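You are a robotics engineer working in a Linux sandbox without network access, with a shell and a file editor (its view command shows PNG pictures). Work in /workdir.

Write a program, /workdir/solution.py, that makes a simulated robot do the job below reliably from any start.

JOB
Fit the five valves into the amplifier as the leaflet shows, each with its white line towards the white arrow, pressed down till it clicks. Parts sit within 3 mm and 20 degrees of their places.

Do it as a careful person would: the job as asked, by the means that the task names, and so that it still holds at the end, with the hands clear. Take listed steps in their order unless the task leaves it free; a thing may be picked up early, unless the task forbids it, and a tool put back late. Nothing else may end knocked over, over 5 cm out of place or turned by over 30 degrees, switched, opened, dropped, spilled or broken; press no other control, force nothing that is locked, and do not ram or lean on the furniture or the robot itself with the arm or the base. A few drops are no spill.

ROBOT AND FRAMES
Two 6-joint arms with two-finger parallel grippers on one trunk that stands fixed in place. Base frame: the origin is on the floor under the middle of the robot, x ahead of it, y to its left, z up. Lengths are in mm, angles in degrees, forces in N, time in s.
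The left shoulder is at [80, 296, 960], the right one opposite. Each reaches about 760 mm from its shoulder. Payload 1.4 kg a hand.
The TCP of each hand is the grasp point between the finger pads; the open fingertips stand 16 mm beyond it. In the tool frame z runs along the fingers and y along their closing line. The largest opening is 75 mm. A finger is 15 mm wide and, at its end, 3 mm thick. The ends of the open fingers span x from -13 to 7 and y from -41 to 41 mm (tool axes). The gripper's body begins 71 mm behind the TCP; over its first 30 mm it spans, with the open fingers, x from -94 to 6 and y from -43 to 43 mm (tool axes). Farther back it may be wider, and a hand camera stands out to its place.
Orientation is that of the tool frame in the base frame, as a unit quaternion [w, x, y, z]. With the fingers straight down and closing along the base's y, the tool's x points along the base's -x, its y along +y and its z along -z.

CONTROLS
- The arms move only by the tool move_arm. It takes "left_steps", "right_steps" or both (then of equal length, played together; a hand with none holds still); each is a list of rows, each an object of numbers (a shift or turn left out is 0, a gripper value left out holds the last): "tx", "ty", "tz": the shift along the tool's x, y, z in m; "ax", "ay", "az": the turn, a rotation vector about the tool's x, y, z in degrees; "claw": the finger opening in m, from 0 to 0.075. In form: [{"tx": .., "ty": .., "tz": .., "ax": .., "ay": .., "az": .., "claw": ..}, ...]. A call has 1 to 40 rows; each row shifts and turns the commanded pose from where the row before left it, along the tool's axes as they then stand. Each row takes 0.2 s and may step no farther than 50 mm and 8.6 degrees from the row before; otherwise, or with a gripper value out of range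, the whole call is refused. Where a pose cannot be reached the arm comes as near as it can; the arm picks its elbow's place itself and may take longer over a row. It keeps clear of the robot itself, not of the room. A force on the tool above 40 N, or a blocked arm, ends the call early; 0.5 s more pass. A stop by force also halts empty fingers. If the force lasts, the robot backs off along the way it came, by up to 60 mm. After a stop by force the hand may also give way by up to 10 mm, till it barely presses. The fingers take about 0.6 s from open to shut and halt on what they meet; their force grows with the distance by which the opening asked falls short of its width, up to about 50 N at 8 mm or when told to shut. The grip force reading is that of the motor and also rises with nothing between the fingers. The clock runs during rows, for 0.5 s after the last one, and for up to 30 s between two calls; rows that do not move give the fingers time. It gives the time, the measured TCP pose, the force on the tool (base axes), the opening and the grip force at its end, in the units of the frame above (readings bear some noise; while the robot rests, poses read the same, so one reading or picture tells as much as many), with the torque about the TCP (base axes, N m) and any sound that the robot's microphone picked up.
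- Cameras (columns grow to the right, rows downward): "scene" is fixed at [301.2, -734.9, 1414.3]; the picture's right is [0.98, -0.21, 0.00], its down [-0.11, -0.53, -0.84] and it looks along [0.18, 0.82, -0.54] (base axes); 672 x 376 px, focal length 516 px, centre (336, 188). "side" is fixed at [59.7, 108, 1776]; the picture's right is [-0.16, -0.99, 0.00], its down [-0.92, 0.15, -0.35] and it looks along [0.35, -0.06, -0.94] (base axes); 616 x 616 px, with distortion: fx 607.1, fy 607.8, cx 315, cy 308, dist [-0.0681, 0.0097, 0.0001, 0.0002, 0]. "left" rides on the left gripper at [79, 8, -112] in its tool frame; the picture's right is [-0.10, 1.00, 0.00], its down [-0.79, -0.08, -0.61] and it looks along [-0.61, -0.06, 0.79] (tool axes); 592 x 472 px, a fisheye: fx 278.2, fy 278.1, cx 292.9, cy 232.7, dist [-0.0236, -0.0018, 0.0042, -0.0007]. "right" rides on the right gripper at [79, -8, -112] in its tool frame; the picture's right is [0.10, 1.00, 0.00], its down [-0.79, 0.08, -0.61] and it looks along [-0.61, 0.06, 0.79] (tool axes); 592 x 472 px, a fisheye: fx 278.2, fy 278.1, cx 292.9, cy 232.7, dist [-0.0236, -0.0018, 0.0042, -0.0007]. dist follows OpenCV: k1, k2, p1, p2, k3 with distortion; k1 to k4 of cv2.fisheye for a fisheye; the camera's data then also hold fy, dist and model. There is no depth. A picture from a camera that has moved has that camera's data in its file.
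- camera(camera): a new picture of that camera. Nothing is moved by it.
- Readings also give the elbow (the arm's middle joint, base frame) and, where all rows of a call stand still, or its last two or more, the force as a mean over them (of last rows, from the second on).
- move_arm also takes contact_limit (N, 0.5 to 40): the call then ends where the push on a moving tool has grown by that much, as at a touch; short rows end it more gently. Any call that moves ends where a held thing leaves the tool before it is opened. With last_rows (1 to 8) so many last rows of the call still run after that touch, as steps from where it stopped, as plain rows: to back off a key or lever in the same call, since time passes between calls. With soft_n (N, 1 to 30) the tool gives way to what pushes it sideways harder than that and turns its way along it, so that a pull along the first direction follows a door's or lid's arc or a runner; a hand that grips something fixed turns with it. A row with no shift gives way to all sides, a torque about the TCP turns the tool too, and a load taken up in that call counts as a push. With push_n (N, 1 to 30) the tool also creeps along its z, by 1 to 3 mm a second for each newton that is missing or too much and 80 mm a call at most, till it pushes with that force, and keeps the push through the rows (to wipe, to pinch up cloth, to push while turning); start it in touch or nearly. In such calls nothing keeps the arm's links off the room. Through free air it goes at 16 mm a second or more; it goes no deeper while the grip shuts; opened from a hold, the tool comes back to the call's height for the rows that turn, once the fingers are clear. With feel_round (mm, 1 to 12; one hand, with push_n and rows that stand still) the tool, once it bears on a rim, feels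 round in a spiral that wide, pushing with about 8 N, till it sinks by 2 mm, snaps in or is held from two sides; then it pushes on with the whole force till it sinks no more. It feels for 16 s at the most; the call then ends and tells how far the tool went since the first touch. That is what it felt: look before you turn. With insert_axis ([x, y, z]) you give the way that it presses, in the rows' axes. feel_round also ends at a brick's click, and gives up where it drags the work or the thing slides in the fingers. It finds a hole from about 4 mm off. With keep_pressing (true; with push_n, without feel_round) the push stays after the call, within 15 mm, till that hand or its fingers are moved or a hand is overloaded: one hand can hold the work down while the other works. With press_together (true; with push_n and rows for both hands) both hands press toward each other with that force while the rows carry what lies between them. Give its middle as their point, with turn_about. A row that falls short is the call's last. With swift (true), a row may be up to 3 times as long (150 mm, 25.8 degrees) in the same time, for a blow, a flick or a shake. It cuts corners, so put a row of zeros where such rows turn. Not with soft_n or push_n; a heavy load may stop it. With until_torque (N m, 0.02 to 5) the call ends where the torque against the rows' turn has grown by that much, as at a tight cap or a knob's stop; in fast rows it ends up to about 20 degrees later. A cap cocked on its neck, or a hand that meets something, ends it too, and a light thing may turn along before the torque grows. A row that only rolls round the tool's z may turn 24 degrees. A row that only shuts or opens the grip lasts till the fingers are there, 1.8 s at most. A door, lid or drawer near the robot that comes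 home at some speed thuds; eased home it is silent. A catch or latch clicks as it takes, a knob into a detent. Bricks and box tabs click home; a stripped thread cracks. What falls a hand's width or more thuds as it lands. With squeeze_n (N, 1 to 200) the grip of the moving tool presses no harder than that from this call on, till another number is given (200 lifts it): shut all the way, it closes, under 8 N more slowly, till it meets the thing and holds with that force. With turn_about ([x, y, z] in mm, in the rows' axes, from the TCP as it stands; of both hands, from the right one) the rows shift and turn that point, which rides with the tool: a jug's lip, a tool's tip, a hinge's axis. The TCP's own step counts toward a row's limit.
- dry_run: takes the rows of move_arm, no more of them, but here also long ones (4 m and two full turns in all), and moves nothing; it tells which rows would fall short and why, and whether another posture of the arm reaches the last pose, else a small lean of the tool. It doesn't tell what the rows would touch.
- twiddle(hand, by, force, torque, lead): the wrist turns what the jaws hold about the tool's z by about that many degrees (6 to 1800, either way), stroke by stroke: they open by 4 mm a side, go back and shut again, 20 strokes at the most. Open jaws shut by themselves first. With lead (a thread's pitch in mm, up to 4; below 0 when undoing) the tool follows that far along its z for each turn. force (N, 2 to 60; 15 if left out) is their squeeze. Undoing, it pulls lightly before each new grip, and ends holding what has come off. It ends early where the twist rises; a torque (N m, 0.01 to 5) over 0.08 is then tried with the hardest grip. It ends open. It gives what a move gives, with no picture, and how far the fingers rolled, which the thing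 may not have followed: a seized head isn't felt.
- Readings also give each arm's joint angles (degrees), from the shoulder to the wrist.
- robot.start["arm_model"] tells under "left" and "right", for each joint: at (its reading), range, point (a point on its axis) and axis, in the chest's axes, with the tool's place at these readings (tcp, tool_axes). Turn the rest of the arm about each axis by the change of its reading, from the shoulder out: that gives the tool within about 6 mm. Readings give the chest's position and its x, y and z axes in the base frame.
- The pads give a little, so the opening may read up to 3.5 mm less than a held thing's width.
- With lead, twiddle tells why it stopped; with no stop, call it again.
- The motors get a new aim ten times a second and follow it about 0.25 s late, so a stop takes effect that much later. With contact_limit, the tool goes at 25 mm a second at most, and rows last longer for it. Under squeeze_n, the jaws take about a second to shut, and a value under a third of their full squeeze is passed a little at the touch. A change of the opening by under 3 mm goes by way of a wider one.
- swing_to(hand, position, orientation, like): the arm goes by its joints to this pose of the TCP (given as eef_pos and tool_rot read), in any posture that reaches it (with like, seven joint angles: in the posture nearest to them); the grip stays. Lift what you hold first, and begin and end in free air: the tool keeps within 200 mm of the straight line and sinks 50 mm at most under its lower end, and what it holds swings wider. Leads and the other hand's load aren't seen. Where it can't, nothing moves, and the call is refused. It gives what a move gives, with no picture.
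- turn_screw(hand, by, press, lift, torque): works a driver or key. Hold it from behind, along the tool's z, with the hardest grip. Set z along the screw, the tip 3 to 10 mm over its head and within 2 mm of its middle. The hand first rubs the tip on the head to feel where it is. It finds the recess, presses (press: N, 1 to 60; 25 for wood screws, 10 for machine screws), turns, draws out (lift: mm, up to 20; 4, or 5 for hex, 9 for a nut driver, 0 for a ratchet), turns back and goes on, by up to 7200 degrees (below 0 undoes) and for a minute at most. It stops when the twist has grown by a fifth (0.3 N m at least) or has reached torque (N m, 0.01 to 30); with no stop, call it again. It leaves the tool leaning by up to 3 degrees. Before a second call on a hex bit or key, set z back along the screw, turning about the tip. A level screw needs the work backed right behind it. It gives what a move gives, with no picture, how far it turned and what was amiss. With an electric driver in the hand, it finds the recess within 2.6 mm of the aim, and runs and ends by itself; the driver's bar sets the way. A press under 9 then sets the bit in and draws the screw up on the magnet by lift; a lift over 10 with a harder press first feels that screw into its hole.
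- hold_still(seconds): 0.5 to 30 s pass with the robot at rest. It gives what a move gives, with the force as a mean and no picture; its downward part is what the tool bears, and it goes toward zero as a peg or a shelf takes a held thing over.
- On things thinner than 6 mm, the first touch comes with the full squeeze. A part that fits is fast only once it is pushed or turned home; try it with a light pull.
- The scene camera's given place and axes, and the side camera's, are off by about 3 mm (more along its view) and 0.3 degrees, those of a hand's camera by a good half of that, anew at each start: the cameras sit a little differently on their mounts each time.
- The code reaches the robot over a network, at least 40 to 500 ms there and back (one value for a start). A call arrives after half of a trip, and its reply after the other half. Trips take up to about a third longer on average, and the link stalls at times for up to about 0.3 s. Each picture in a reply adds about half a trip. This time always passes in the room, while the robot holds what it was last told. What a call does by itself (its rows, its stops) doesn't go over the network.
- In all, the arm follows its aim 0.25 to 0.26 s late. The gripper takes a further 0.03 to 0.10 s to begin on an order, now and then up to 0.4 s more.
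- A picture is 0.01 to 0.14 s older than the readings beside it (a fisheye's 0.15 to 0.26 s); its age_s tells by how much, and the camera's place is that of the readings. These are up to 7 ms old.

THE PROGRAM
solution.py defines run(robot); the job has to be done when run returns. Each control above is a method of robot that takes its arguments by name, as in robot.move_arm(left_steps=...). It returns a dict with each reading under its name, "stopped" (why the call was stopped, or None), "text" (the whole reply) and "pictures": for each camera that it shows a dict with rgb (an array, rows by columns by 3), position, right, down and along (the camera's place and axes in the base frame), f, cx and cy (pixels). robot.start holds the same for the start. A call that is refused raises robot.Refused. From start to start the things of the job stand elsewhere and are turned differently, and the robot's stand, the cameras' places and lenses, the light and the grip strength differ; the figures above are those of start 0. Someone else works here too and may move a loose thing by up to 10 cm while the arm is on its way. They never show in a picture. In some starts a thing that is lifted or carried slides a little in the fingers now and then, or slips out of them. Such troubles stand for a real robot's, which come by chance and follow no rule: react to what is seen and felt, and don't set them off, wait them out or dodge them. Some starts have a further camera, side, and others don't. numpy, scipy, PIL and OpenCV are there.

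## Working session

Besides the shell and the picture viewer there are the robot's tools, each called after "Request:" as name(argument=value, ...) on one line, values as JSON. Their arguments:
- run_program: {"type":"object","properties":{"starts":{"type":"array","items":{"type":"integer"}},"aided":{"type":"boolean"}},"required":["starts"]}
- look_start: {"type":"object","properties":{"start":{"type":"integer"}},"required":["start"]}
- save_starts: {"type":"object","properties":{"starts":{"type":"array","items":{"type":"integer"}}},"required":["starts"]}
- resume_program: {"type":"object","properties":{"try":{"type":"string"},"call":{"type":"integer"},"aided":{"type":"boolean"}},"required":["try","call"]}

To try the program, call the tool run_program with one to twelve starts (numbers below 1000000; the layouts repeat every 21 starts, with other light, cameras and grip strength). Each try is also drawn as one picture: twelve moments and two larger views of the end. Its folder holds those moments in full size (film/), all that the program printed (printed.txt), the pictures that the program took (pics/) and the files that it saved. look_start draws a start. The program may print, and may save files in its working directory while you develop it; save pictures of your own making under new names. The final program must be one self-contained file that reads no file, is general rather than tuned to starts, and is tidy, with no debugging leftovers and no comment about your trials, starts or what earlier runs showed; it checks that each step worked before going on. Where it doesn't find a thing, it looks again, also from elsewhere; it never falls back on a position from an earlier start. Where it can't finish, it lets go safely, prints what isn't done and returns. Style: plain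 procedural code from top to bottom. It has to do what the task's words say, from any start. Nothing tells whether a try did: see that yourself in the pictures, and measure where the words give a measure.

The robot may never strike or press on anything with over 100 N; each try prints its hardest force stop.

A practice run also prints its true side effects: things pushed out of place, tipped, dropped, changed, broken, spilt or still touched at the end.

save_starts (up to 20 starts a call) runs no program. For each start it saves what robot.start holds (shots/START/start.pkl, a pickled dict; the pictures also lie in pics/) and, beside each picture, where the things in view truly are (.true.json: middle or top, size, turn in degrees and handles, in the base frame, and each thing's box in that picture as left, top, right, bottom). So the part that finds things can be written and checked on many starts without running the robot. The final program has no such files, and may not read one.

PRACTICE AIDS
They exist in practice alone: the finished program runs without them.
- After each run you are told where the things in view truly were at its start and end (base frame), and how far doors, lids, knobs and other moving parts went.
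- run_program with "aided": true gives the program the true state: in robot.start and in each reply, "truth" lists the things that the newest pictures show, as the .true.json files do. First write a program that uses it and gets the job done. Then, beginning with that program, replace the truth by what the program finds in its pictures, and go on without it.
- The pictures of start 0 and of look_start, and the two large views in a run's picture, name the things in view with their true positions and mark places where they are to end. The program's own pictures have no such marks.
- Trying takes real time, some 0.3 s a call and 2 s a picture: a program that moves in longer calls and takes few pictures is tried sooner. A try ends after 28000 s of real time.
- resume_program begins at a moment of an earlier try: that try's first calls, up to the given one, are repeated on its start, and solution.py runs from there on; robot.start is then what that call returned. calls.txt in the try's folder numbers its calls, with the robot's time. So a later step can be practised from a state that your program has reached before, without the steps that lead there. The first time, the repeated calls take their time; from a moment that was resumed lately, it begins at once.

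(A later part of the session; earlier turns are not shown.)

```bash
cd /workdir && cat src/e_plan.py src/f_see.py
```

```text
# ---------------------------------------------------------------- planning

AZIMUTHS, TILTS = np.arange(-180, 180, 10), (20, 25, 30, 35, 40, 45, 50, 55, 60)
# Places in front of the sockets for setting a valve down and picking it up again, and the cost of doing so,
# which is higher towards the table's edge.
SPOTS = [(x, y, cost) for x, cost in ((-105, 8), (-140, 9), (-175, 12)) for y in (-70, 10, 90)]


def standing(valve):
    return valve["axis"][2] > 0.7


def middle(valve):
    return valve["foot"] + valve["axis"] * SHAPE[valve["kind"]]["height"] / 2


def other(arm):
    return JOB["arms"][arm["hand"] == "left"]


def seated_valves():
    amp = JOB["amp"]
    return [dict(kind=ORDER[i], foot=on_amp(amp, (0, SOCKET_Y[i], CHASSIS)), axis=UP, seated=True)
            for i in range(amp["filled"] if amp else 0)]


def resting_valves():
    return seated_valves() + [valve for valve in JOB["valves"] if all(valve is not arm["load"] for arm in JOB["arms"])]


def floor_at(places):
    """The height of what a valve would rest on at places: the table, the rack or the chassis."""
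    floor = np.full(len(places), TABLE)
    for thing, centre, half, top in ((JOB["rack"], (0, 0), (75, 95), RACK_TOP), (JOB["amp"], (22, 0), (62, 125), CHASSIS)):
        if thing:
            floor[np.all(np.abs((places - thing["xy"]) @ rz(thing["yaw"])[:2, :2] - centre) < half, 1)] = top
    return floor


def obstacles(without=None, stray=0):
    """Rounded blocks standing on the table, as rows of (x, y, yaw, half length, half width, rounding, top).
    Loose valves are widened by stray, in case they have been moved."""
    rows = [(0, 0, 0, 135, 380, 0, 900)]
    if JOB["amp"]:
        for x, half_x, half_y, top in ((22, 76, 126, 825), (70, 28, 126, 872), (330, 180, 230, 1080)):
            rows.append((*on_amp(JOB["amp"], (x, 0, 0))[:2], JOB["amp"]["yaw"], half_x, half_y, 0, top))
    if JOB["rack"]:
        rows.append((*JOB["rack"]["xy"], JOB["rack"]["yaw"], 75, 95, 0, RACK_TOP))
    for valve in resting_valves():
        if valve is not without:
            height, radius = SHAPE[valve["kind"]]["height"], SHAPE[valve["kind"]]["radius"]
            half, top = (0, valve["foot"][2] + height - 3) if standing(valve) else (height / 2 - 8, middle(valve)[2] + radius)
            rows.append((*middle(valve)[:2], bearing(valve["axis"]), half, 0, radius + stray * (not valve["seated"]), top))
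    return np.array(rows, float)


def hand_points(arm, opening):
    """The hand as rows of (x, y, z, radius) in the tool frame."""
    fingers = np.vstack([finger_points(opening, side, 6) for side in (1, -1)])
    body = [(x, y, z, 5) for x in (-90, -65, -40, -20, 2) for z, half in ((-75, 60), (-105, 72))
            for y in np.linspace(-half, half, 7)]
    camera = [(x, 8 * SIDE[arm["hand"]], -118, 20 if x == 79 else 12) for x in (25, 50, 79)]
    return np.vstack([np.c_[fingers, np.zeros(len(fingers))], body, camera, (-44, 0, -166, 45)])


def load_points(arm):
    if arm["load"] is None:
        return np.zeros((0, 4))
    shape, (foot, axis, _) = SHAPE[arm["load"]["kind"]], arm["grasp"]
    return np.array([(*(foot + z * axis), shape["radius"]) for z in np.linspace(10, shape["height"] - 10, 5)])


def clearance(points, p, R, things):
    """The least gap between balls that ride with a pose and the table or the things on it."""
    x, y, z = (points[:, :3] @ R.T + p).T[..., None]
    x, y, (c, s, _) = x - things[:, 0], y - things[:, 1], heading(things[:, 2]).T
    beside = np.hypot(np.maximum(np.abs(c * x + s * y) - things[:, 3], 0),
                      np.maximum(np.abs(c * y - s * x) - things[:, 4], 0)) - things[:, 5]
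    gap = np.hypot(np.maximum(beside, 0), np.maximum(z - things[:, 6], 0)).min(1)
    return min((gap - points[:, 3]).min(), 6 + 3 * (z[:, 0] - points[:, 3] - TABLE).min())


def pose_cost(arm, p, R, opening, things, least=7):
    """How awkward a pose is for joints and surroundings; infinite where it cannot be taken."""
    room = margin(joints_for(arm, p, R))
    if room >= 10:
        room = min(room, margin(joints_for(arm, p + 30 * UP, R)) + 3)
    gap = clearance(hand_points(arm, opening), p, R, things) if room >= 10 else -1
    if gap < least:
        return np.inf
    tried = sum(a is arm and np.linalg.norm(p - p0) < 30 and np.sum(R * R0) > 2.95 for a, p0, R0 in JOB["tried"])
    return (max(0, 24 - room) / 8) ** 2 + (max(0, least + 15 - gap) / 8) ** 2 + 5 * tried


def grasp_cost(arm, kind, centre, p, R, things, least=7):
    """The same for the open hand at a valve, whose middle its camera has to see."""
    cost = pose_cost(arm, p, R, open_width(kind), things, least)
    if cost < np.inf:
        gap = clearance(np.c_[np.linspace(p + R @ CAMERA, centre, 16)[:-2], np.zeros(14)], 0, np.eye(3), things)
        cost += (max(0, 14 - gap) / 5) ** 2 if gap > 3 else np.inf
    return cost


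def socket_cost(arm, p, R, opening, things):
    """The same for the hand that presses a valve home. Its camera must face the white line, the other hand needs
    room to look on from its side, and the soft arm needs room to lean into the push."""
    aside = SIDE[arm["hand"]] * wrap(azimuth_of(R) - JOB["amp"]["yaw"])
    cost = pose_cost(arm, p, R, opening, things, least=0.5) if -57 <= aside <= 27 else np.inf
    if cost < np.inf:
        q = joints_for(arm, p, R)
        excess = (bend(arm, q, 15) - 14) / 3, (62 - q[2]) / 6, (-30 - aside) / 10, (aside + 5) / 10, (32 - tilt_of(R)) / 8
        cost += (np.maximum(excess, 0) ** 2).sum() if margin(leaning(arm, q, 15)) >= 8 else np.inf
    return cost


def open_width(kind):
    return min(75, SHAPE[kind]["width"] + 36)


def upright_costs(kind, foot, things, socket=False):
    """The cost of holding an upright valve at a place, by arm, tilt and azimuth."""
    p, costs = foot + SHAPE[kind]["grip"] * UP, np.zeros((2, len(TILTS), len(AZIMUTHS)))
    for a, t, z in np.ndindex(costs.shape):
        arm, R = JOB["arms"][a], tool(AZIMUTHS[z], TILTS[t])
        if socket:
            costs[a, t, z] = socket_cost(arm, p, R, SHAPE[kind]["width"] + 6, things)
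        else:
            costs[a, t, z] = grasp_cost(arm, kind, foot + SHAPE[kind]["height"] / 2 * UP, p, R, things) + ((TILTS[t] - 42) / 20) ** 2
    return costs


def free_spots(things, radius):
    spots = [(on_amp(JOB["amp"], (x, y, TABLE)), cost) for x, y, cost in SPOTS]
    return [(foot, cost) for foot, cost in spots if clearance(np.array([(0, 0, 25, 0)]), foot, np.eye(3), things) > radius]


def onward_costs(places):
    """The cost of the best way on for a valve in the hand, by arm, tilt, lacking turn and azimuth."""
    best = np.min([costs for _, costs in places], 0)
    return np.min([np.roll(best, (turn, -turn), (2, 3)) for turn in range(len(AZIMUTHS))], 0)


def routes(valve, index):
    """Where an upright valve can go next, the socket first, each place with the cost of all the rest
    of the way: by arm, tilt, the turn that the valve still lacks there, and the hand's azimuth."""
    things, kind, seat = obstacles(valve), valve["kind"], socket_top(JOB["amp"], index)
    arrive = upright_costs(kind, np.r_[seat[:2], CHASSIS], things, socket=True)
    places = [(seat, arrive[:, :, None] + np.where(np.arange(len(AZIMUTHS)) == 0, 0, np.inf)[:, None])]
    spots = [(foot, cost, upright_costs(kind, foot, things)[:, :, None]) for foot, cost in free_spots(things, 30)]
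    for _ in range(3):
        onward, places = onward_costs(places), places[:1]
        for foot, cost, costs in spots:
            rest = np.minimum((costs + onward).min((0, 1, 3)), 200)
            rest += np.clip(np.maximum(np.roll(rest, 1), np.roll(rest, -1)) - rest, 0, 10) / 2
            places.append((foot, cost + costs + rest[:, None]))
    return places


def lacking_turn(line):
    """The steps of azimuth by which a white line has to be turned to face the arrow."""
    return round((JOB["amp"]["yaw"] + 180 - bearing(line)) / 10) % len(AZIMUTHS)


def plan_upright(valve, places):
    """The cost, arm and tool attitude for picking up a standing valve."""
    onward = np.minimum(onward_costs(places)[:, :, lacking_turn(valve["line"])], 300)
    costs = upright_costs(valve["kind"], valve["foot"], obstacles(valve)) + onward
    a, t, z = np.unravel_index(costs.argmin(), costs.shape)
    return costs.min(), JOB["arms"][a], tool(AZIMUTHS[z], TILTS[t])


def plan_insert(arm, index):
    """The cost of taking the held valve to a socket, and the way its line is to face there."""
    foot, arrow, things = on_amp(JOB["amp"], (0, SOCKET_Y[index], CHASSIS)), JOB["amp"]["yaw"] + 180, obstacles()
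    cost, turn = min((socket_cost(arm, *carry_pose(arm, foot, UP, heading(arrow + turn)), SHAPE[ORDER[index]]["width"], things)
                      + (turn / 3) ** 2, turn) for turn in range(-8, 9, 2))
    return cost, heading(arrow + turn)


def plan_staging(arm, places):
    """The cost of standing the held valve on the best of the spots, the spot, and the way its line is to face there."""
    _, axis, line = arm["grasp"]
    R, n = true_pose(arm)[1], len(AZIMUTHS)
    R = align(R @ axis, UP) @ R
    a, t = int(arm["hand"] == "right"), np.argmin(np.abs(tilt_of(R) - TILTS))
    z, lacking = round((azimuth_of(R) - AZIMUTHS[0]) / 10), lacking_turn(R @ line)
    return min(((costs[a, t, (lacking - turn) % n, (z + turn) % n], foot, heading(bearing(R @ line) + 10 * turn))
                for foot, costs in places[1:] for turn in range(n)), key=lambda option: option[0], default=(np.inf, None, None))


def grip_point(valve):
    p = valve["foot"] + valve["axis"] * SHAPE[valve["kind"]]["grip"]
    if not standing(valve):
        p += (23 - SHAPE[valve["kind"]]["lying"][0]) * UP
    return p


def plan_lying(valve):
    """The cost, arm and tool attitude for picking up a lying valve, and where to lay it down again, as
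    (middle, direction), if no hand can take it where it lies in the one way that lets it be stood up."""
    things, kind = obstacles(valve), valve["kind"]
    ahead = SHAPE[kind]["grip"] - SHAPE[kind]["height"] / 2

    def cost(arm, centre, direction, flip, tilt):
        floor = floor_at(centre[None, :2])[0]
        p, higher = np.r_[(centre + ahead * heading(direction))[:2], floor + 23], things[things[:, 6] > floor + 15]
        return grasp_cost(arm, kind, np.r_[centre[:2], p[2]], p, tool(direction + flip, tilt), higher, least=6) + (tilt / 40) ** 2

    beds = [(handling + min(max(cost(arm, foot, direction + off, 0, -30) for off in (-8, 8)) for arm in JOB["arms"]), i, direction, foot)
            for i, (foot, handling) in enumerate(free_spots(things, 65)) for direction in AZIMUTHS]
    beds = sorted(bed for bed in beds if bed[0] < np.inf)[:40]
    options, here = [(np.inf, None, None, None)], (middle(valve), bearing(valve["axis"]))
    for arm in JOB["arms"]:
        options.append((cost(arm, *here, 0, -30), arm, tool(here[1], -30), None))
        for flip in (0, 180):
            for tilt in range(-30, 51, 8):
                first = cost(arm, *here, flip, tilt)
                options += [(first + cost(arm, foot, direction, flip, tilt) + rest, arm, tool(here[1] + flip, tilt), (foot, direction))
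                            for rest, _, direction, foot in beds if first < np.inf]
    return min(options, key=lambda option: option[0])


def hands_apart(arm, p, R):
    """The gap between a hand at this pose and the other hand, where that holds a valve."""
    if other(arm)["load"] is None:
        return np.inf
    a, b, (there, attitude) = hand_points(arm, 75), hand_points(other(arm), 50), true_pose(other(arm))
    distances = np.linalg.norm((a[:, :3] @ R.T + p)[:, None] - (b[:, :3] @ attitude.T + there), axis=2)
    return (distances - a[:, 3:] - b[:, 3]).min()


def view_pose(arm, target, azimuth, distance, tilt):
    """A pose near the wanted one from which the hand's camera has the target in the clear part of its picture."""
    things, least, best = obstacles(), np.inf, None
    around = [valve for valve in resting_valves() if np.hypot(*(middle(valve) - target)[:2]) > 25]
    changes = np.array(list(product(range(-90, 91, 10), range(-14, 22, 7), (0, 30, 60), (0, -35, 35))))
    for cost, turn, lean, back, squint in sorted(zip(((changes / (15, 7, 35, 25)) ** 2).sum(1), *changes.T)):
        if cost >= least:
            break
        eye = target - (distance + back) * tool(azimuth + turn, tilt + lean) @ (-0.26, 0, 0.966)
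        R = tool(azimuth + turn + squint, tilt + lean)
        p = eye - R @ CAMERA
        cost += sum(30 * np.clip(1 - sight_gap(eye, valve, target) / 17, 0, 1) ** 2
                    for valve in around if (target - middle(valve)) @ (target - eye) > 0)
        cost += pose_cost(arm, p, R, 75, things, least=12) if hands_apart(arm, p, R) > 50 else np.inf
        if cost < least:
            least, best = cost, (p, R)
    return best


# ---------------------------------------------------------------- looking

def picture_of(arm):
    picture = JOB["robot"].camera(camera=arm["hand"])["pictures"][arm["hand"]]
    (p0, R0), (p, R) = read_pose(arm), true_pose(arm)
    cam = moved(develop(picture, p0, R0, reading(arm, "gripper_width")), p - p0, spin_of(R @ R0.T), p0)
    there, attitude = true_pose(other(arm))
    parts = [part @ attitude.T + there for part in hand_parts(reading(other(arm), "gripper_width"))]
    hide(cam, [part for part in parts if ((part - cam["p"]) @ cam["R"][:, 2]).min() > 0])
    return dict(cam, tcp=p, placed=False)


def place_camera(arm, cam):
    """With the amplifier in plain view, correct the camera's and the hand's pose by it, and note the sighting."""
    amp, known = JOB["amp"], len(arm["sightings"]) > 2
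    eye = min((cam["p"] - socket_top(amp, i) for i in range(len(ORDER))), key=np.linalg.norm)
    telling = np.linalg.norm(eye) < np.clip(2.4 * eye[2], 230, 340)  # from afar or low down, distance is misjudged
    if known and not telling and not other(arm)["load"]:
        return cam
    valves = resting_valves() + [dict(a["load"], foot=held_pose(a)[0], axis=held_pose(a)[1]) for a in JOB["arms"] if a["load"]]
    fitted, quality = register(cam, amp, valves, 15 if arm["shift"].any() else 35 if len(arm["sightings"]) > 1 else 60)
    if quality < 0.5 or (known and np.linalg.norm(fitted["tcp"] - cam["tcp"]) > 20):
        return cam
    arm["shift"] = arm["shift"] + fitted["tcp"] - cam["tcp"]
    arm["twist"] = fitted["R"] @ cam["R"].T @ arm["twist"]
    if fitted["share"] > 0.5 and (telling or not known) and not arm["pressing"]:
        q, (p, R), back = read_joints(arm), true_pose(arm), rz(-amp["yaw"])
        arm["sightings"] = [s for s in arm["sightings"] if np.abs(s[0] - q).max() > 8]
        arm["sightings"].append((q, back @ (p - (*amp["xy"], 0)), back @ R))
    return dict(fitted, placed=True)


def look(arm):
    return place_camera(arm, picture_of(arm))


def look_at(arm, target, azimuth, distance, tilt):
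    """Take the hand to a view of the target; None if it cannot get there."""
    if JOB["amp"]:
        calibrate()
    pose = view_pose(arm, target, azimuth, distance, tilt)
    if pose is None or not (other(arm)["load"] or park(other(arm))) or not travel(arm, *pose):
        return None
    return look(arm) if JOB["amp"] else picture_of(arm)


def find_amp(filled):
    """Find the sockets with the right hand's camera, then learn from them where both hands really are."""
    left, right = JOB["arms"]
    for x, y, azimuth in ((580, -100, 15), (540, -160, 0), (640, -60, 25), (520, 0, 40), (600, -260, 0), (460, -100, 15)):
        JOB["amp"] = None
        for arm in JOB["arms"]:
            arm.update(sightings=[], offsets=np.zeros(9), shift=np.zeros(3), twist=np.eye(3))
        cam = look_at(right, np.array([x, y, 820.0]), azimuth, 310, 25)
        if cam is None:
            continue
        JOB["amp"] = dict(spot_amp(cam), filled=filled)
        if place_camera(right, cam)["placed"] and right["sightings"]:
            break
    else:
        return False
    for arm, socket, azimuth, distance, tilt in ((right, 2, 35, 240, 45), (right, 2, -10, 260, 35), (left, 1, -30, 290, 30),
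                                                 (left, 1, -50, 240, 45), (left, 1, -10, 270, 42)):
        look_at(arm, socket_top(JOB["amp"], socket), JOB["amp"]["yaw"] + azimuth, distance, tilt)
    return all(arm["sightings"] for arm in JOB["arms"])


def amp_in_place():
    views = (look_at(JOB["arms"][1], socket_top(JOB["amp"], 2), JOB["amp"]["yaw"] + turn, 260, 35) for turn in (15, -10, 35))
    return any(cam and cam["placed"] for cam in views)


def survey():
    """Look over the table from several places for the rack and the valves that are not yet seated."""
    left, right = JOB["arms"]
    views = [(left, 20, 230, -20), (left, 20, 430, 10), (left, -140, 430, -15), (left, -140, 230, 10), (right, -130, 40, 20)]
    grid = np.mgrid[-270:220:4, -330:640:4].reshape(2, -1).T
    grid = grid[(grid[:, 0] < np.where(np.abs(grid[:, 1]) < 135, 30, 140)) | (grid[:, 1] > 230)]
    seated, cams, sightings = seated_valves(), [], []
    for turn in (0, 25, -25):
        fresh = [look_at(arm, on_amp(JOB["amp"], (x, y, 790)), JOB["amp"]["yaw"] + azimuth + turn, 350, 25)
                 for arm, x, y, azimuth in views + [(right, -80, -150, 0), (left, -40, 80, -35)] * bool(turn)]
        fresh = [cam for cam in fresh if cam]
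        cams += fresh
        JOB["rack"] = spot_rack(cams) if cams else None
        places = on_amp(JOB["amp"], np.c_[grid, np.full(len(grid), 790)])
        for cam in fresh:
            for kind in set(ORDER[len(seated):]):
                sightings += spot_valves(cam, kind, places[np.linalg.norm(places - cam["p"], axis=1) < 480, :2])
        valves = agreed_valves(sightings, seated)
        if len(valves) == len(ORDER):
            break
    JOB.update(valves=valves[len(seated):], surveyed=True)


def see_valve(cam, valve, reach, depth):
    """Find a resting valve again, up to reach across and depth along the camera's ray from where it was,
    and note what shows of its white line."""
    kind, half = valve["kind"], SHAPE[valve["kind"]]["height"] / 2
    across, upwards, ray = view_axes(cam, middle(valve))
    # What seems higher in the picture is farther away rather than off its floor.
    away = upwards * (reach, reach, min(reach, 9)) * (reach, reach, min(reach, 9))
    tall = np.sqrt(away @ upwards)
    shifts = np.array([a * across + b * away / tall ** 2 for a in np.arange(-reach, reach + 1, 2) for b in np.arange(-tall, tall + 1, 2)])
    axes = UP[None] if standing(valve) else lying_axes(kind, bearing(valve["axis"]) + np.arange(-12, 13, 6))
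    scores = np.array([rough_scores(cam, kind, middle(valve) - half * axis + shifts, axis) for axis in axes])
    way, i = np.unravel_index((scores - 0.0015 * np.linalg.norm(shifts, axis=1)).argmax(), scores.shape)
    found = fit_resting(cam, kind, middle(valve) - half * axes[way] + shifts[i], axes[way], depth)
    if found["score"] < 0.27:
        return False
    valve.update(foot=found["foot"], axis=found["axis"])
    lines, evidence = line_evidence(cam, kind, valve["foot"], valve["axis"])
    if evidence.max() > SHAPE[kind]["plain"]:
        valve.update(line=lines[evidence.argmax()], sure=True)
    elif not valve["sure"]:
        # Not being plain to see, the line faces away; only from above does its end on the top show well.
        weight = 1 if ray @ valve["axis"] < -0.85 else 0.3
        valve["hints"] = valve["hints"] + weight * evidence - 0.15 * np.maximum(-lines @ ray, 0.4)
        valve["line"] = lines[valve["hints"].argmax()]
    return True


def in_plain_view(cam, valve):
    points = valve["foot"] + np.linspace(0, SHAPE[valve["kind"]]["height"], 5)[:, None] * valve["axis"]
    return (np.linalg.norm(middle(valve) - cam["p"]) < 330 and sample(cam["clear"], project(cam, points)[None]).min() > 0.99
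            and all(sight_gap(cam["p"], v, points).min() > 5 for v in resting_valves() if v is not valve))


def inspect(arm, valve, azimuth, from_top):
    """Take a close look at a valve and its neighbours; False if they are not where they were."""
    for turn in (0, 30, -30):
        cam = look_at(arm, middle(valve), azimuth + turn, 215, 34 - abs(turn) / 4)
        if cam and see_valve(cam, valve, 24, 3) and wrong_colour(cam, valve) < 0.15:
            break
    else:
        return False
    others = [v for v in JOB["valves"] if v is not valve and in_plain_view(cam, v)]
    if not all([see_valve(cam, v, 20, 3) for v in others]) and not JOB["surveyed"]:
        return False
    if from_top and standing(valve) and not valve["sure"]:
        cam = look_at(arm, grip_point(valve), azimuth, 190, 5)
        if cam:
            see_valve(cam, valve, 12, 1)
    return True


def holding(arm):
    return arm["load"] is not None and reading(arm, "gripper_width") > SHAPE[arm["load"]["kind"]]["width"] - SQUEEZE + 2


def held_pose(arm):
    p, R = true_pose(arm)
    foot, axis, line = arm["grasp"]
    return p + R @ foot, R @ axis, R @ line


def note_grasp(arm, foot, axis, line):
    p, R = true_pose(arm)
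    arm["grasp"] = ((foot - p) @ R, axis @ R, unit(line - (line @ axis) * axis) @ R)


def see_load(arm, watched=False):
    """Measure how the valve sits in the fingers, where it may have slid; False if it is not seen there.
    One camera judges distance and forward lean poorly, so these are kept unless the other hand's looks on too."""
    if not holding(arm):
        return False
    cams, kind = [look(arm)], arm["load"]["kind"]
    if watched and cams[0]["placed"]:
        cams += [cam for cam in [look(other(arm))] if cam["placed"]]
    (foot, axis, line), (x, y, z) = held_pose(arm), true_pose(arm)[1].T
    views, free = view_axes(cams[0], true_pose(arm)[0]), 2 if len(cams) > 1 else 0.4
    kept = fit_valve(cams, kind, foot, axis, views * [[1.5], [1.5], [free]], views * [[1.3 * free], [2], [2]], line)
    slid = fit_valve(cams, kind, foot, axis, np.array([6 * x, 1.5 * y, 6 * z]), np.array([x, 8 * y, z]), line)
    foot, axis, fitted_line, score = slid if slid[3] > max(kept[3] + 0.06 / len(cams) ** 2, 0.3) else kept
    if score < 0.2:
        return False
    lines, evidence = line_evidence(cams[0], kind, foot, axis)
    if evidence.max() > SHAPE[kind]["plain"]:
        line, arm["load"]["sure"] = lines[evidence.argmax()], True
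    elif kind != "small" and facing(cams[0], foot, axis, line) > 0.75:
        line, arm["load"]["sure"] = -line, False
    note_grasp(arm, foot, axis, fitted_line if fitted_line @ line > 0.98 else line)
    return True


def sits_home(arm, valve):
    """Whether a valve that has been let go is seen to stand right down in its socket, turned the right way."""
    verdict = True
    for turn in (None, 0, 25):
        cam = look(arm) if turn is None else look_at(arm, middle(valve), JOB["amp"]["yaw"] + turn, 200, 40)
        if cam and cam["placed"]:
            foot, _, line, score = fit_valve([cam], valve["kind"], valve["foot"], UP, np.diag((0.6, 0.6, 3)), np.eye(3), valve["line"])
            verdict = score > 0.25 and foot[2] < CHASSIS + 3 and line @ valve["line"] > 0.95
            if verdict:
                break
    return verdict
```

```bash
cd /workdir && cat src/g_act.py src/h_run.py exp/dbg.py; cat ins.py sm.sh t35.py
```

```text
# ---------------------------------------------------------------- handling

def carry_pose(arm, foot, axis, line):
    """The tool's pose at which the held valve has this foot, axis and line."""
    held_foot, held_axis, held_line = arm["grasp"]
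    frame = np.array([line, np.cross(axis, line), axis]).T
    R = frame @ np.array([held_line, np.cross(held_axis, held_line), held_axis])
    return foot - R @ held_foot, R


def relax(arm):
    """Aim at where the arm is, so that it presses on nothing."""
    command(arm, [read_joints(arm) + arm["trim"]])
    arm["pressing"] = False


def touch_down(arm, farthest):
    """Sink by small steps until the hand stays behind."""
    p, R = true_pose(arm)
    for depth in range(2, farthest, 2):
        if not command(arm, [sinking(arm, p - depth * UP, R)], rest=2) or true_pose(arm)[0][2] > p[2] - depth + 7:
            break
    relax(arm)


def let_go(arm, opening):
    """Open the fingers and rise clear of the valve."""
    shape, arm["load"] = SHAPE[arm["load"]["kind"]], None
    set_opening(arm, opening)
    rise(arm, 35 + shape["height"] - shape["grip"], pace=6)


def pick_up(arm, valve, attitude):
    """Lower the open fingers round a valve that has just been seen, centre them by sight, shut them and lift."""
    shape, upright, planned = SHAPE[valve["kind"]], standing(valve), bearing(valve["axis"])

    def grip_pose():
        turn = align(UP, valve["axis"]) if upright else rz(bearing(valve["axis"]) - planned)
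        return grip_point(valve), turn @ attitude

    set_opening(arm, open_width(valve["kind"]))
    p, R = grip_pose()
    hover = 26 + (shape["height"] - shape["grip"] if upright else shape["radius"])
    if not (park(other(arm)) and travel(arm, p + hover * UP, R) and see_valve(look(arm), valve, 12, 1.5)):
        return False
    for gap in (14, 5, 0, 0, 0, 0, 0, 0):
        p, R = grip_pose()
        if np.all(np.abs((p - true_pose(arm)[0]) @ R) < (3, 1.3, 3)):
            break
        if not glide(arm, p + gap * UP, R, tries=2):
            return False
        see_valve(look(arm), valve, 4, 0.4)
    if np.linalg.norm(p - true_pose(arm)[0]) > 6:
        return False
    note_grasp(arm, valve["foot"], valve["axis"], valve["line"])
    set_opening(arm, shape["width"] - SQUEEZE)
    arm["load"], JOB["surveyed"] = valve, False
    if not (holding(arm) and rise(arm, 12, pace=3) and rise(arm, 20)):
        return False
    if true_pose(arm)[0][2] < p[2] + 10:
        relax(arm)
        let_go(arm, shape["width"] + 14)
        return False
    return see_load(arm)


def put_down(arm, foot, axis, line):
    """Set the held valve on the table, and leave it there."""
    valve = arm["load"]
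    if not travel(arm, *carry_pose(arm, foot + 28 * UP, axis, line)):
        return False
    for gap in (18, 10):
        see_load(arm)
        seen = held_pose(arm)[2]
        line = line if seen @ line > 0.95 else unit(seen - (seen @ axis) * axis)
        if not (holding(arm) and glide(arm, *carry_pose(arm, foot + gap * UP, axis, line), tries=2)):
            return False
    touch_down(arm, 44)
    valve.update(foot=np.r_[held_pose(arm)[0][:2], foot[2]], axis=axis, line=line, hints=0)
    let_go(arm, open_width(valve["kind"]))
    return True


def land(arm, seat, line):
    """Steer the held valve by sight until its pins rest in the mouth of a socket."""
    depth, attitude = 0, None
    for _ in range(36):
        if not see_load(arm, watched=True):
            return False
        foot, axis, seen = held_pose(arm)
        if seen @ line < 0.8 or axis[2] < 0.94:
            return False
        off, gap, square = np.hypot(*(foot - seat)[:2]), foot[2] - seat[2], axis[2] > 0.9985 and seen @ line > 0.993
        if gap < -2 and off < 3 or square and off < 2 and gap < 0.6 + depth / 4:
            return True
        if attitude is None or not square:
            attitude = carry_pose(arm, seat, UP, line)[1]
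        over = seat - attitude @ arm["grasp"][0]
        if square and gap < 10 and off < 2:
            depth += 1.5
            moved_on = glide(arm, over - depth * UP, attitude, pace=2.5)
        elif gap < 3:
            depth, moved_on = 0, rise(arm, 8 - gap, pace=3)
        else:
            depth, moved_on = 0, glide(arm, over + max(6.5, gap / 2.2) * UP, attitude, tries=2)
        if not moved_on:
            return False
    return False


def press(arm, p, R, force):
    """Lean down on the held valve with a force, keeping the hand over p at the attitude R."""
    arm["pressing"] = True
    return command(arm, [leaning(arm, sinking(arm, np.r_[p[:2], true_pose(arm)[0][2] - 1], R), force)])


def press_home(arm, seat, line):
    """Press on the valve harder and harder, for as long as it stands in the socket's mouth, until it clicks."""
    p, R = carry_pose(arm, seat, UP, line)
    for force in (1, 3, 5, 7, 9):
        if not press(arm, p, R, force) or JOB["clicked"]:
            return
    see_load(arm, watched=True)
    foot = held_pose(arm)[0]
    if holding(arm) and foot[2] < seat[2] - 1.5 and np.hypot(*(foot - seat)[:2]) < 3:
        # Forces that the arm cannot hold for long are passed in one go.
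        for force in [force for force in range(11, 21, 2) if bend(arm, read_joints(arm), force) < 16] + [24]:
            if not press(arm, *carry_pose(arm, seat, UP, line), force) or JOB["clicked"]:
                return


def insert(arm, index, line):
    """Set the held valve into its socket, with the other hand's camera looking on, and press it home."""
    valve, seat = arm["load"], socket_top(JOB["amp"], index)
    if not travel(arm, *carry_pose(arm, seat + 26 * UP, UP, line)):
        return False
    for aside in (70, 55, 85):
        cam = look_at(other(arm), seat + 15 * UP, azimuth_of(true_pose(arm)[1]) + SIDE[arm["hand"]] * aside, 250, 36)
        if cam and cam["placed"]:
            break
    else:
        if not look(arm)["placed"]:
            return False
    JOB["clicked"] = False
    for _ in range(5):
        if not land(arm, seat, line):
            return False
        press_home(arm, seat, line)
        relax(arm)
        if JOB["clicked"]:
            valve.update(foot=np.r_[seat[:2], CHASSIS], axis=UP, line=line)
            let_go(arm, reading(arm, "gripper_width") + 12)
            if not sits_home(arm, valve):
                return False
            JOB.update(valves=[v for v in JOB["valves"] if v is not valve], tried=[])
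            JOB["amp"]["filled"] = index + 1
            return True
        if see_load(arm, watched=True) and held_pose(arm)[0][2] > seat[2] - 3:
            rise(arm, seat[2] + 9 - held_pose(arm)[0][2], pace=3)
    return False


def plan(valve, places):
    return (*plan_upright(valve, places), None) if standing(valve) else plan_lying(valve)


def lay_down(arm, centre, direction):
    """Lay the held valve on its side, its middle over a place and its top towards a direction."""
    kind, (_, held_axis, held_line) = arm["load"]["kind"], held_pose(arm)
    axis, swing = lying_axes(kind, direction), rz(direction - bearing(held_axis))
    return put_down(arm, resting_feet(kind, centre[None, :2], axis)[0], axis, align(swing @ held_axis, axis) @ swing @ held_line)


def advance(valve, index):
    """Handle a valve once: into its socket if it is due and a hand can turn it right on the way, else nearer to that."""
    arm = min(JOB["arms"], key=lambda a: np.linalg.norm(middle(valve) - shoulder(a)))
    azimuth = bearing(middle(valve) - shoulder(arm))
    for first_look in (True, False):
        if not inspect(arm, valve, azimuth, from_top=first_look):
            return False
        places, looker = routes(valve, index), arm
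        cost, arm, attitude, bed = plan(valve, places)
        if cost == np.inf or arm is looker:
            break
        azimuth = azimuth_of(attitude) if standing(valve) else bearing(middle(valve) - shoulder(arm))
    upright = standing(valve)
    if cost == np.inf:
        return False
    JOB["tried"].append((arm, grip_point(valve), attitude))
    if not pick_up(arm, valve, attitude):
        return False
    calibrate()
    if bed:
        return lay_down(arm, *bed)
    cost, foot, line = plan_staging(arm, places)
    direct, arrow = plan_insert(arm, index) if upright and valve["sure"] and index == JOB["amp"]["filled"] else (np.inf, None)
    if direct < cost:
        JOB["tried"].append((arm, *carry_pose(arm, np.r_[places[0][0][:2], CHASSIS], UP, arrow)))
        return insert(arm, index, arrow)
    if cost == np.inf:
        return False
    pose = carry_pose(arm, foot, UP, line)
    if put_down(arm, foot, UP, line):
        return True
    JOB["tried"].append((arm, *pose))
    return False


def free_hand(arm):
    """After a setback: put down whatever the hand still holds, and take it up out of the way."""
    if holding(arm):
        park(other(arm))
        rise(arm, 30, pace=4)
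        see_load(arm)
    if holding(arm):
        valve, (_, axis, line) = arm["load"], held_pose(arm)
        cost, foot, turned = plan_staging(arm, routes(valve, ORDER.index(valve["kind"])))
        if cost == np.inf or not put_down(arm, foot, UP, turned):
            spots = [foot for foot, _ in free_spots(obstacles(valve), 35)] or [on_amp(JOB["amp"], (-150, -150, TABLE))]
            spot = max(spots, key=lambda foot: margin(joints_for(arm, *carry_pose(arm, foot, axis, line))))
            lift = SHAPE[valve["kind"]]["radius"] * np.hypot(*axis[:2]) + SHAPE[valve["kind"]]["height"] * max(0, -axis[2])
            if holding(arm) and not put_down(arm, spot + lift * UP, axis, line):
                touch_down(arm, 200)
    if arm["load"] is not None:
        let_go(arm, reading(arm, "gripper_width") + 14)
    if true_pose(arm)[0][2] < 920:
        rise(arm, 930 - true_pose(arm)[0][2], pace=6)
    set_opening(arm, 75)


# ---------------------------------------------------------------- the job

def next_valve(index, setbacks):
    """The valve to handle next and its socket: one of the kind that is due, or one that stands in its way."""
    def effort(valve):
        cost = upright_costs(valve["kind"], valve["foot"], obstacles(valve)).min() if standing(valve) else plan_lying(valve)[0] + 10
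        return cost + np.linalg.norm(valve["foot"] - on_amp(JOB["amp"], (-150, 0, TABLE))) / 50

    loose = JOB["valves"]
    due = sorted(((effort(v), i) for i, v in enumerate(loose) if v["kind"] == ORDER[index]))
    free = [loose[i] for cost, i in due if cost < np.inf]
    if free or not due:
        return (free[setbacks // 3 % len(free)] if free else None), index
    wanted = loose[due[setbacks % len(due)][1]]
    near = [v for v in loose if v["kind"] != wanted["kind"] and np.linalg.norm(middle(v) - middle(wanted)) < 170 and effort(v) < np.inf]
    valve = min(near, key=lambda v: np.linalg.norm(middle(v) - middle(wanted)), default=wanted)
    return valve, index if valve is wanted else len(ORDER) - 1 - ORDER[::-1].index(valve["kind"])


def fill_socket(index):
    """Work at one socket until its valve is seated, or too much has gone wrong."""
    setbacks = 0
    for _ in range(20):
        valve, socket = next_valve(index, setbacks)
        if valve is None or not advance(valve, socket):
            setbacks += 1 if valve else 3
            for arm in JOB["arms"]:
                free_hand(arm)
            if setbacks > 8 or not (amp_in_place() or find_amp(index)):
                break
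            survey()
        elif JOB["amp"]["filled"] > index:
            return True
    return False


def begin(robot):
    JOB.update(robot=robot, readings=robot.start, amp=None, rack=None, valves=[], tried=[], clicked=False, surveyed=False)
    JOB["arms"] = [dict(hand=hand, offsets=np.zeros(9), shift=np.zeros(3), twist=np.eye(3), trim=np.array([0, -0.2, 0, -0.15, 0, 0]),
                        sightings=[], load=None, adrift=False, pressing=False) for hand in SIDE]
    for arm in JOB["arms"]:
        arm["aim"] = read_pose(arm)


def run(robot):
    begin(robot)
    if not find_amp(0):
        print("Not done: the amplifier's sockets were not found, so no valve is fitted.")
        return
    survey()
    for index in range(len(ORDER)):
        if not fill_socket(index):
            print("Not done: no valve is fitted in", ", ".join(f"V{i + 1}" for i in range(index, len(ORDER))))
            break
    else:
        print("All five valves have clicked home.")
    for arm in JOB["arms"]:
        park(arm)


# ======== development hooks (not part of the final program)
import re, pickle, builtins, traceback, time
np.set_printoptions(precision=1, suppress=True, linewidth=200)
_F = open('log.txt', 'w'); _LOG = []; _TRUTH = {}; _DEPTH = [0]
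def say(*a): builtins.print('%6.1f' % JOB['readings']['time_s'], ' ' * _DEPTH[0], *a, file=_F, flush=True)
_KN = {'small': 'small', 'brown': 'power', 'tall ': 'rectifier'}
def _note(r):
    _TRUTH['last'] = r.get('truth') or []
def true_valve(kind, centre):
    T = [t for t in _TRUTH.get('last', []) if t['name'].endswith('valve') and _KN[t['name'][:5]] == kind]
    return min(T, key=lambda t: np.linalg.norm(np.array(t['centre']) - centre + amp_error())) if T else None
def amp_error():
    if 'amp' not in _TRUTH or not JOB['amp']: return np.zeros(3)
    return np.r_[JOB['amp']['xy'] - _TRUTH['amp'], 0]
def to_world(p):
    return on_amp(JOB['amp'], np.array(p) - (*_TRUTH['amp'], 0))
class _Spy:
    def __init__(s, robot): s.r = robot; s.start = robot.start; s.Refused = robot.Refused; _note(robot.start)
    def __getattr__(s, name):
        def f(**k):
            r = getattr(s.r, name)(**k)
            if name == 'camera':
                _note(r); _TRUTH['picture'] = r['pictures'][k['camera']]
                for t in _TRUTH['last']:
                    if t['name'] == 'valve amplifier': _TRUTH['amp'] = np.array(t['centre'][:2]) - (22.7, 0)
            else:
                if r.get('stopped'): say('STOP', r['stopped'])
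                if r.get('heard'): say('HEARD', r['heard'])
                odd = [l for l in r['text'].splitlines() if not re.match(r'(time_s|left_|right_|chest|heard|truth|left joints allow|right joints allow)', l)]
                if odd and odd != _TRUTH.get('odd'): say('TEXT', name, ' | '.join(odd)[:600])
                _TRUTH['odd'] = odd
            return r
        return f
def _record(arm, cam):
    fr = [f.name for f in traceback.extract_stack() if not f.name.startswith('_') and f.name not in ('look', 'run', '<module>')][-3:]
    pic = dict(_TRUTH['picture']); rgb = pic.pop('rgb')
    _LOG.append(dict(n=len(_LOG), by=fr, hand=arm['hand'], png=cv2.imencode('.png', rgb)[1], pic=pic, read=read_pose(arm), opening=reading(arm, 'gripper_width'),
        p=cam['p'], R=cam['R'], tcp=cam['tcp'], rot=true_pose(arm)[1], placed=cam['placed'], share=cam.get('share'), amp=dict(JOB['amp']) if JOB['amp'] else None, trueamp=_TRUTH.get('amp'),
        truth=[t for t in _TRUTH['last'] if 'valve' in t['name']], load=arm['load'] and arm['load']['kind'], grasp=arm.get('grasp'), t=JOB['readings']['time_s'],
        valves=[{k: v[k] for k in ('kind', 'foot', 'axis', 'line', 'seated')} for v in JOB['valves']], filled=JOB['amp'] and JOB['amp']['filled'], rack=JOB['rack']))
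_register = register
def register(cam, amp, valves, reach):
    c, q = _register(cam, amp, valves, reach)
    _TRUTH['reg'] = 'reg%d q%.2f s%.2f %s %s' % (reach, q, c.get('share', 0), c['tcp'] - cam['tcp'], spin_of(c['R'] @ cam['R'].T))
    return c, q
_place_camera = place_camera
def place_camera(arm, cam):
    _TRUTH['reg'] = ''
    c = _place_camera(arm, cam); _record(arm, c); say('pic', len(_LOG) - 1, arm['hand'][0], c['tcp'], _TRUTH['reg']); return c
def _short(x):
    if isinstance(x, dict): return x.get('hand') or (x['kind'], x['foot']) if 'hand' in x or 'kind' in x else '.'
    if isinstance(x, np.ndarray) and x.shape == (3, 3): return 'az%.0f/t%.0f' % (wrap(bearing(x[:, 1]) - 90), np.degrees(np.arccos(-x[2, 2])))
    if isinstance(x, (tuple, list)): return [_short(y) for y in x] if len(x) < 5 else '..'
    if isinstance(x, np.ndarray): return str(x) if x.size < 7 else '..'
    return round(float(x), 1) if isinstance(x, float) else x
def _trace(name):
    g = globals()[name]
    def _f(*a, **k):
        say(name, *[_short(x) for x in a]); _DEPTH[0] += 1
        try: r = g(*a, **k)
        finally: _DEPTH[0] -= 1
        if r is not True and r is not None: say(name, '->', _short(r))
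        if name == 'survey': say('VALVES', [(v['kind'][:2], middle(v).round().tolist(), 's' if standing(v) else 'L') for v in JOB['valves']], JOB['rack'])
        return r
    globals()[name] = _f
_fit_valve = fit_valve
def fit_valve(*a, **k):
    r = _fit_valve(*a, **k); _TRUTH.setdefault('scores', []).append(round(float(r[3]), 2)); return r
def _vs(kind, foot, axis, line):
    c = foot + axis * SHAPE[kind]['height'] / 2; t = true_valve(kind, c)
    if not t or 'amp' not in _TRUTH: return ''
    return 'err %s tilt %d z %d dyaw %s' % (c - to_world(t['centre']), t['tilt'], t['foot_top_z'][0], '?' if line is None else round(wrap(bearing(line) - t['yaw'] + 90 - JOB['amp']['yaw'])))
_see_load, _see_valve = see_load, see_valve
def see_load(arm, watched=False):
    _TRUTH['scores'] = []; r = _see_load(arm, watched)
    if not arm['load']: return r
    f, a, l = held_pose(arm)
    say('load' if r else 'LOAD FAILED', f - socket_top(JOB['amp'], min(JOB['amp']['filled'], 4)), 'ax', np.degrees(a[:2]), 'ln %.0f' % wrap(bearing(l) - 180 - JOB['amp']['yaw']), _TRUTH['scores'], 'g', arm['grasp'][0], 'w', reading(arm, 'gripper_width'), _vs(arm['load']['kind'], f, a, l))
    return r
def see_valve(cam, valve, reach, depth):
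    _TRUTH['scores'] = []; r = _see_valve(cam, valve, reach, depth)
    say('see' if r else 'SEE FAILED', valve['kind'][:2], valve['foot'], np.degrees(valve['axis'][:2]), _TRUTH['scores'], valve['sure'], _vs(valve['kind'], valve['foot'], valve['axis'], valve['line']))
    return r
_run = run
def run(robot):
    for n in ('find_amp amp_in_place survey advance inspect plan plan_staging plan_insert pick_up put_down touch_down insert land press_home let_go free_hand sits_home fill_socket').split():
        if n in globals(): _trace(n)
    _g = press
    def _p(arm, p, R, force):
        r = _g(arm, p, R, force); say('press', force, 'bend %.0f' % np.linalg.norm(spin_of(arm['aim'][1] @ read_pose(arm)[1].T)), true_pose(arm)[0] - p, spin_of(true_pose(arm)[1] @ R.T), reading(arm, 'ft_force')); return r
    globals()['press'] = _p
    t0 = time.time()
    try: _run(_Spy(robot))
    except Exception: builtins.print(traceback.format_exc()[-900:]); say(traceback.format_exc())
    say('END real', round(time.time() - t0), [a['offsets'] for a in JOB['arms']], JOB['amp'])
    pickle.dump(_LOG, open('log.pkl', 'wb'))
import re,sys
for d in sys.argv[1:]:
    L=open(f'/workdir/runs/{d}/log.txt').read().splitlines()
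    cur=None
    for i,l in enumerate(L):
        t=float(l[:6]) if re.match(r'\s*\d+\.\d',l) else 0
        if re.search(r' insert (left|right)',l): cur=dict(t0=t,h=l.split()[2][0],idx=l.split()[3],loads=0,lands=0,presses=0,click=None,stops=0,n=i+1,last='',pre='',f=0,b=0)
        if not cur: continue
        if ' load ' in l or 'LOAD' in l: cur['loads']+=1;cur['last']=l
        if ' land ' in l and '->' not in l: cur['lands']+=1
        if 'press_home' in l and '->' not in l: cur['presses']+=1;cur['pre']=cur['last'];cur['nl']=cur['loads']
        if 'STOP' in l: cur['stops']+=1
        if 'HEARD' in l and cur['click'] is None: cur['click']=-1
        m=re.search(r'press (\d+) bend (\d+)',l)
        if m and cur['click']==-1: cur['click']=m.groups()
        if 'insert ->' in l or (' advance' in l) or 'fill_socket' in l or 'END' in l:
            p=re.sub(r'\s+',' ',cur['pre']);m=re.search(r'load (\[.*?\]) ax (\[.*?\]) ln (\S+) (\[.*?\]).*(err.*)',p)
            print(d[-3:],'V%d'%(int(cur['idx'])+1),cur['h'],'L%d'%cur['n'],'%3ds'%(t-cur['t0']),'looks',cur.get('nl'),'lands',cur['lands'],'click',cur['click'],'stops',cur['stops'],'FAIL' if 'False' in l else '',*(m.groups() if m else ()))
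            cur=None
#!/bin/bash
# short summary of a run's log
for d in "$@"; do echo "== $d"; grep -nE 'advance \(|-> False|plan ->|FAILED|STOP|TEXT|HEARD|Traceback|END' runs/$d/log.txt | sed -E 's/array|np\.(int|float)64//g; s/ +/ /g' | cut -c1-${W:-150}; done
from t24 import *
import sys
d=sys.argv[1];L=log(d);ims=[];lab=[]
for n in map(int,sys.argv[2:]):
    r=L[n];c=rec_cam(r);T=rec_truth(r);v=[v for v in T if v['held']] or [min(T,key=lambda v:np.linalg.norm(v['centre']-r['tcp']))];v=v[0]
    im,lo=crop(c,v['centre']-8*UP,(100,160) if v['kind']=='small' else (140,224),4.2 if v['kind']=='small' else 3);s=4.2 if v['kind']=='small' else 3
    ims.append(im[::-1,::-1].copy());lab.append(f"{n} raw")
    nx=L[n+1]
    if nx['grasp'] is not None and r['load']:
        f,a,l=nx['grasp'];f=r['tcp']+r['rot']@f;a=r['rot']@a
        P,_,sh=body_edges(c,v['kind'],f[None],a[None],1.5);dots(im,lo,s,project(c,P[0]))
        ims.append(im[::-1,::-1].copy());lab.append(f"{n} fit")
mont(ims,4,'m.png',labels=lab)
```

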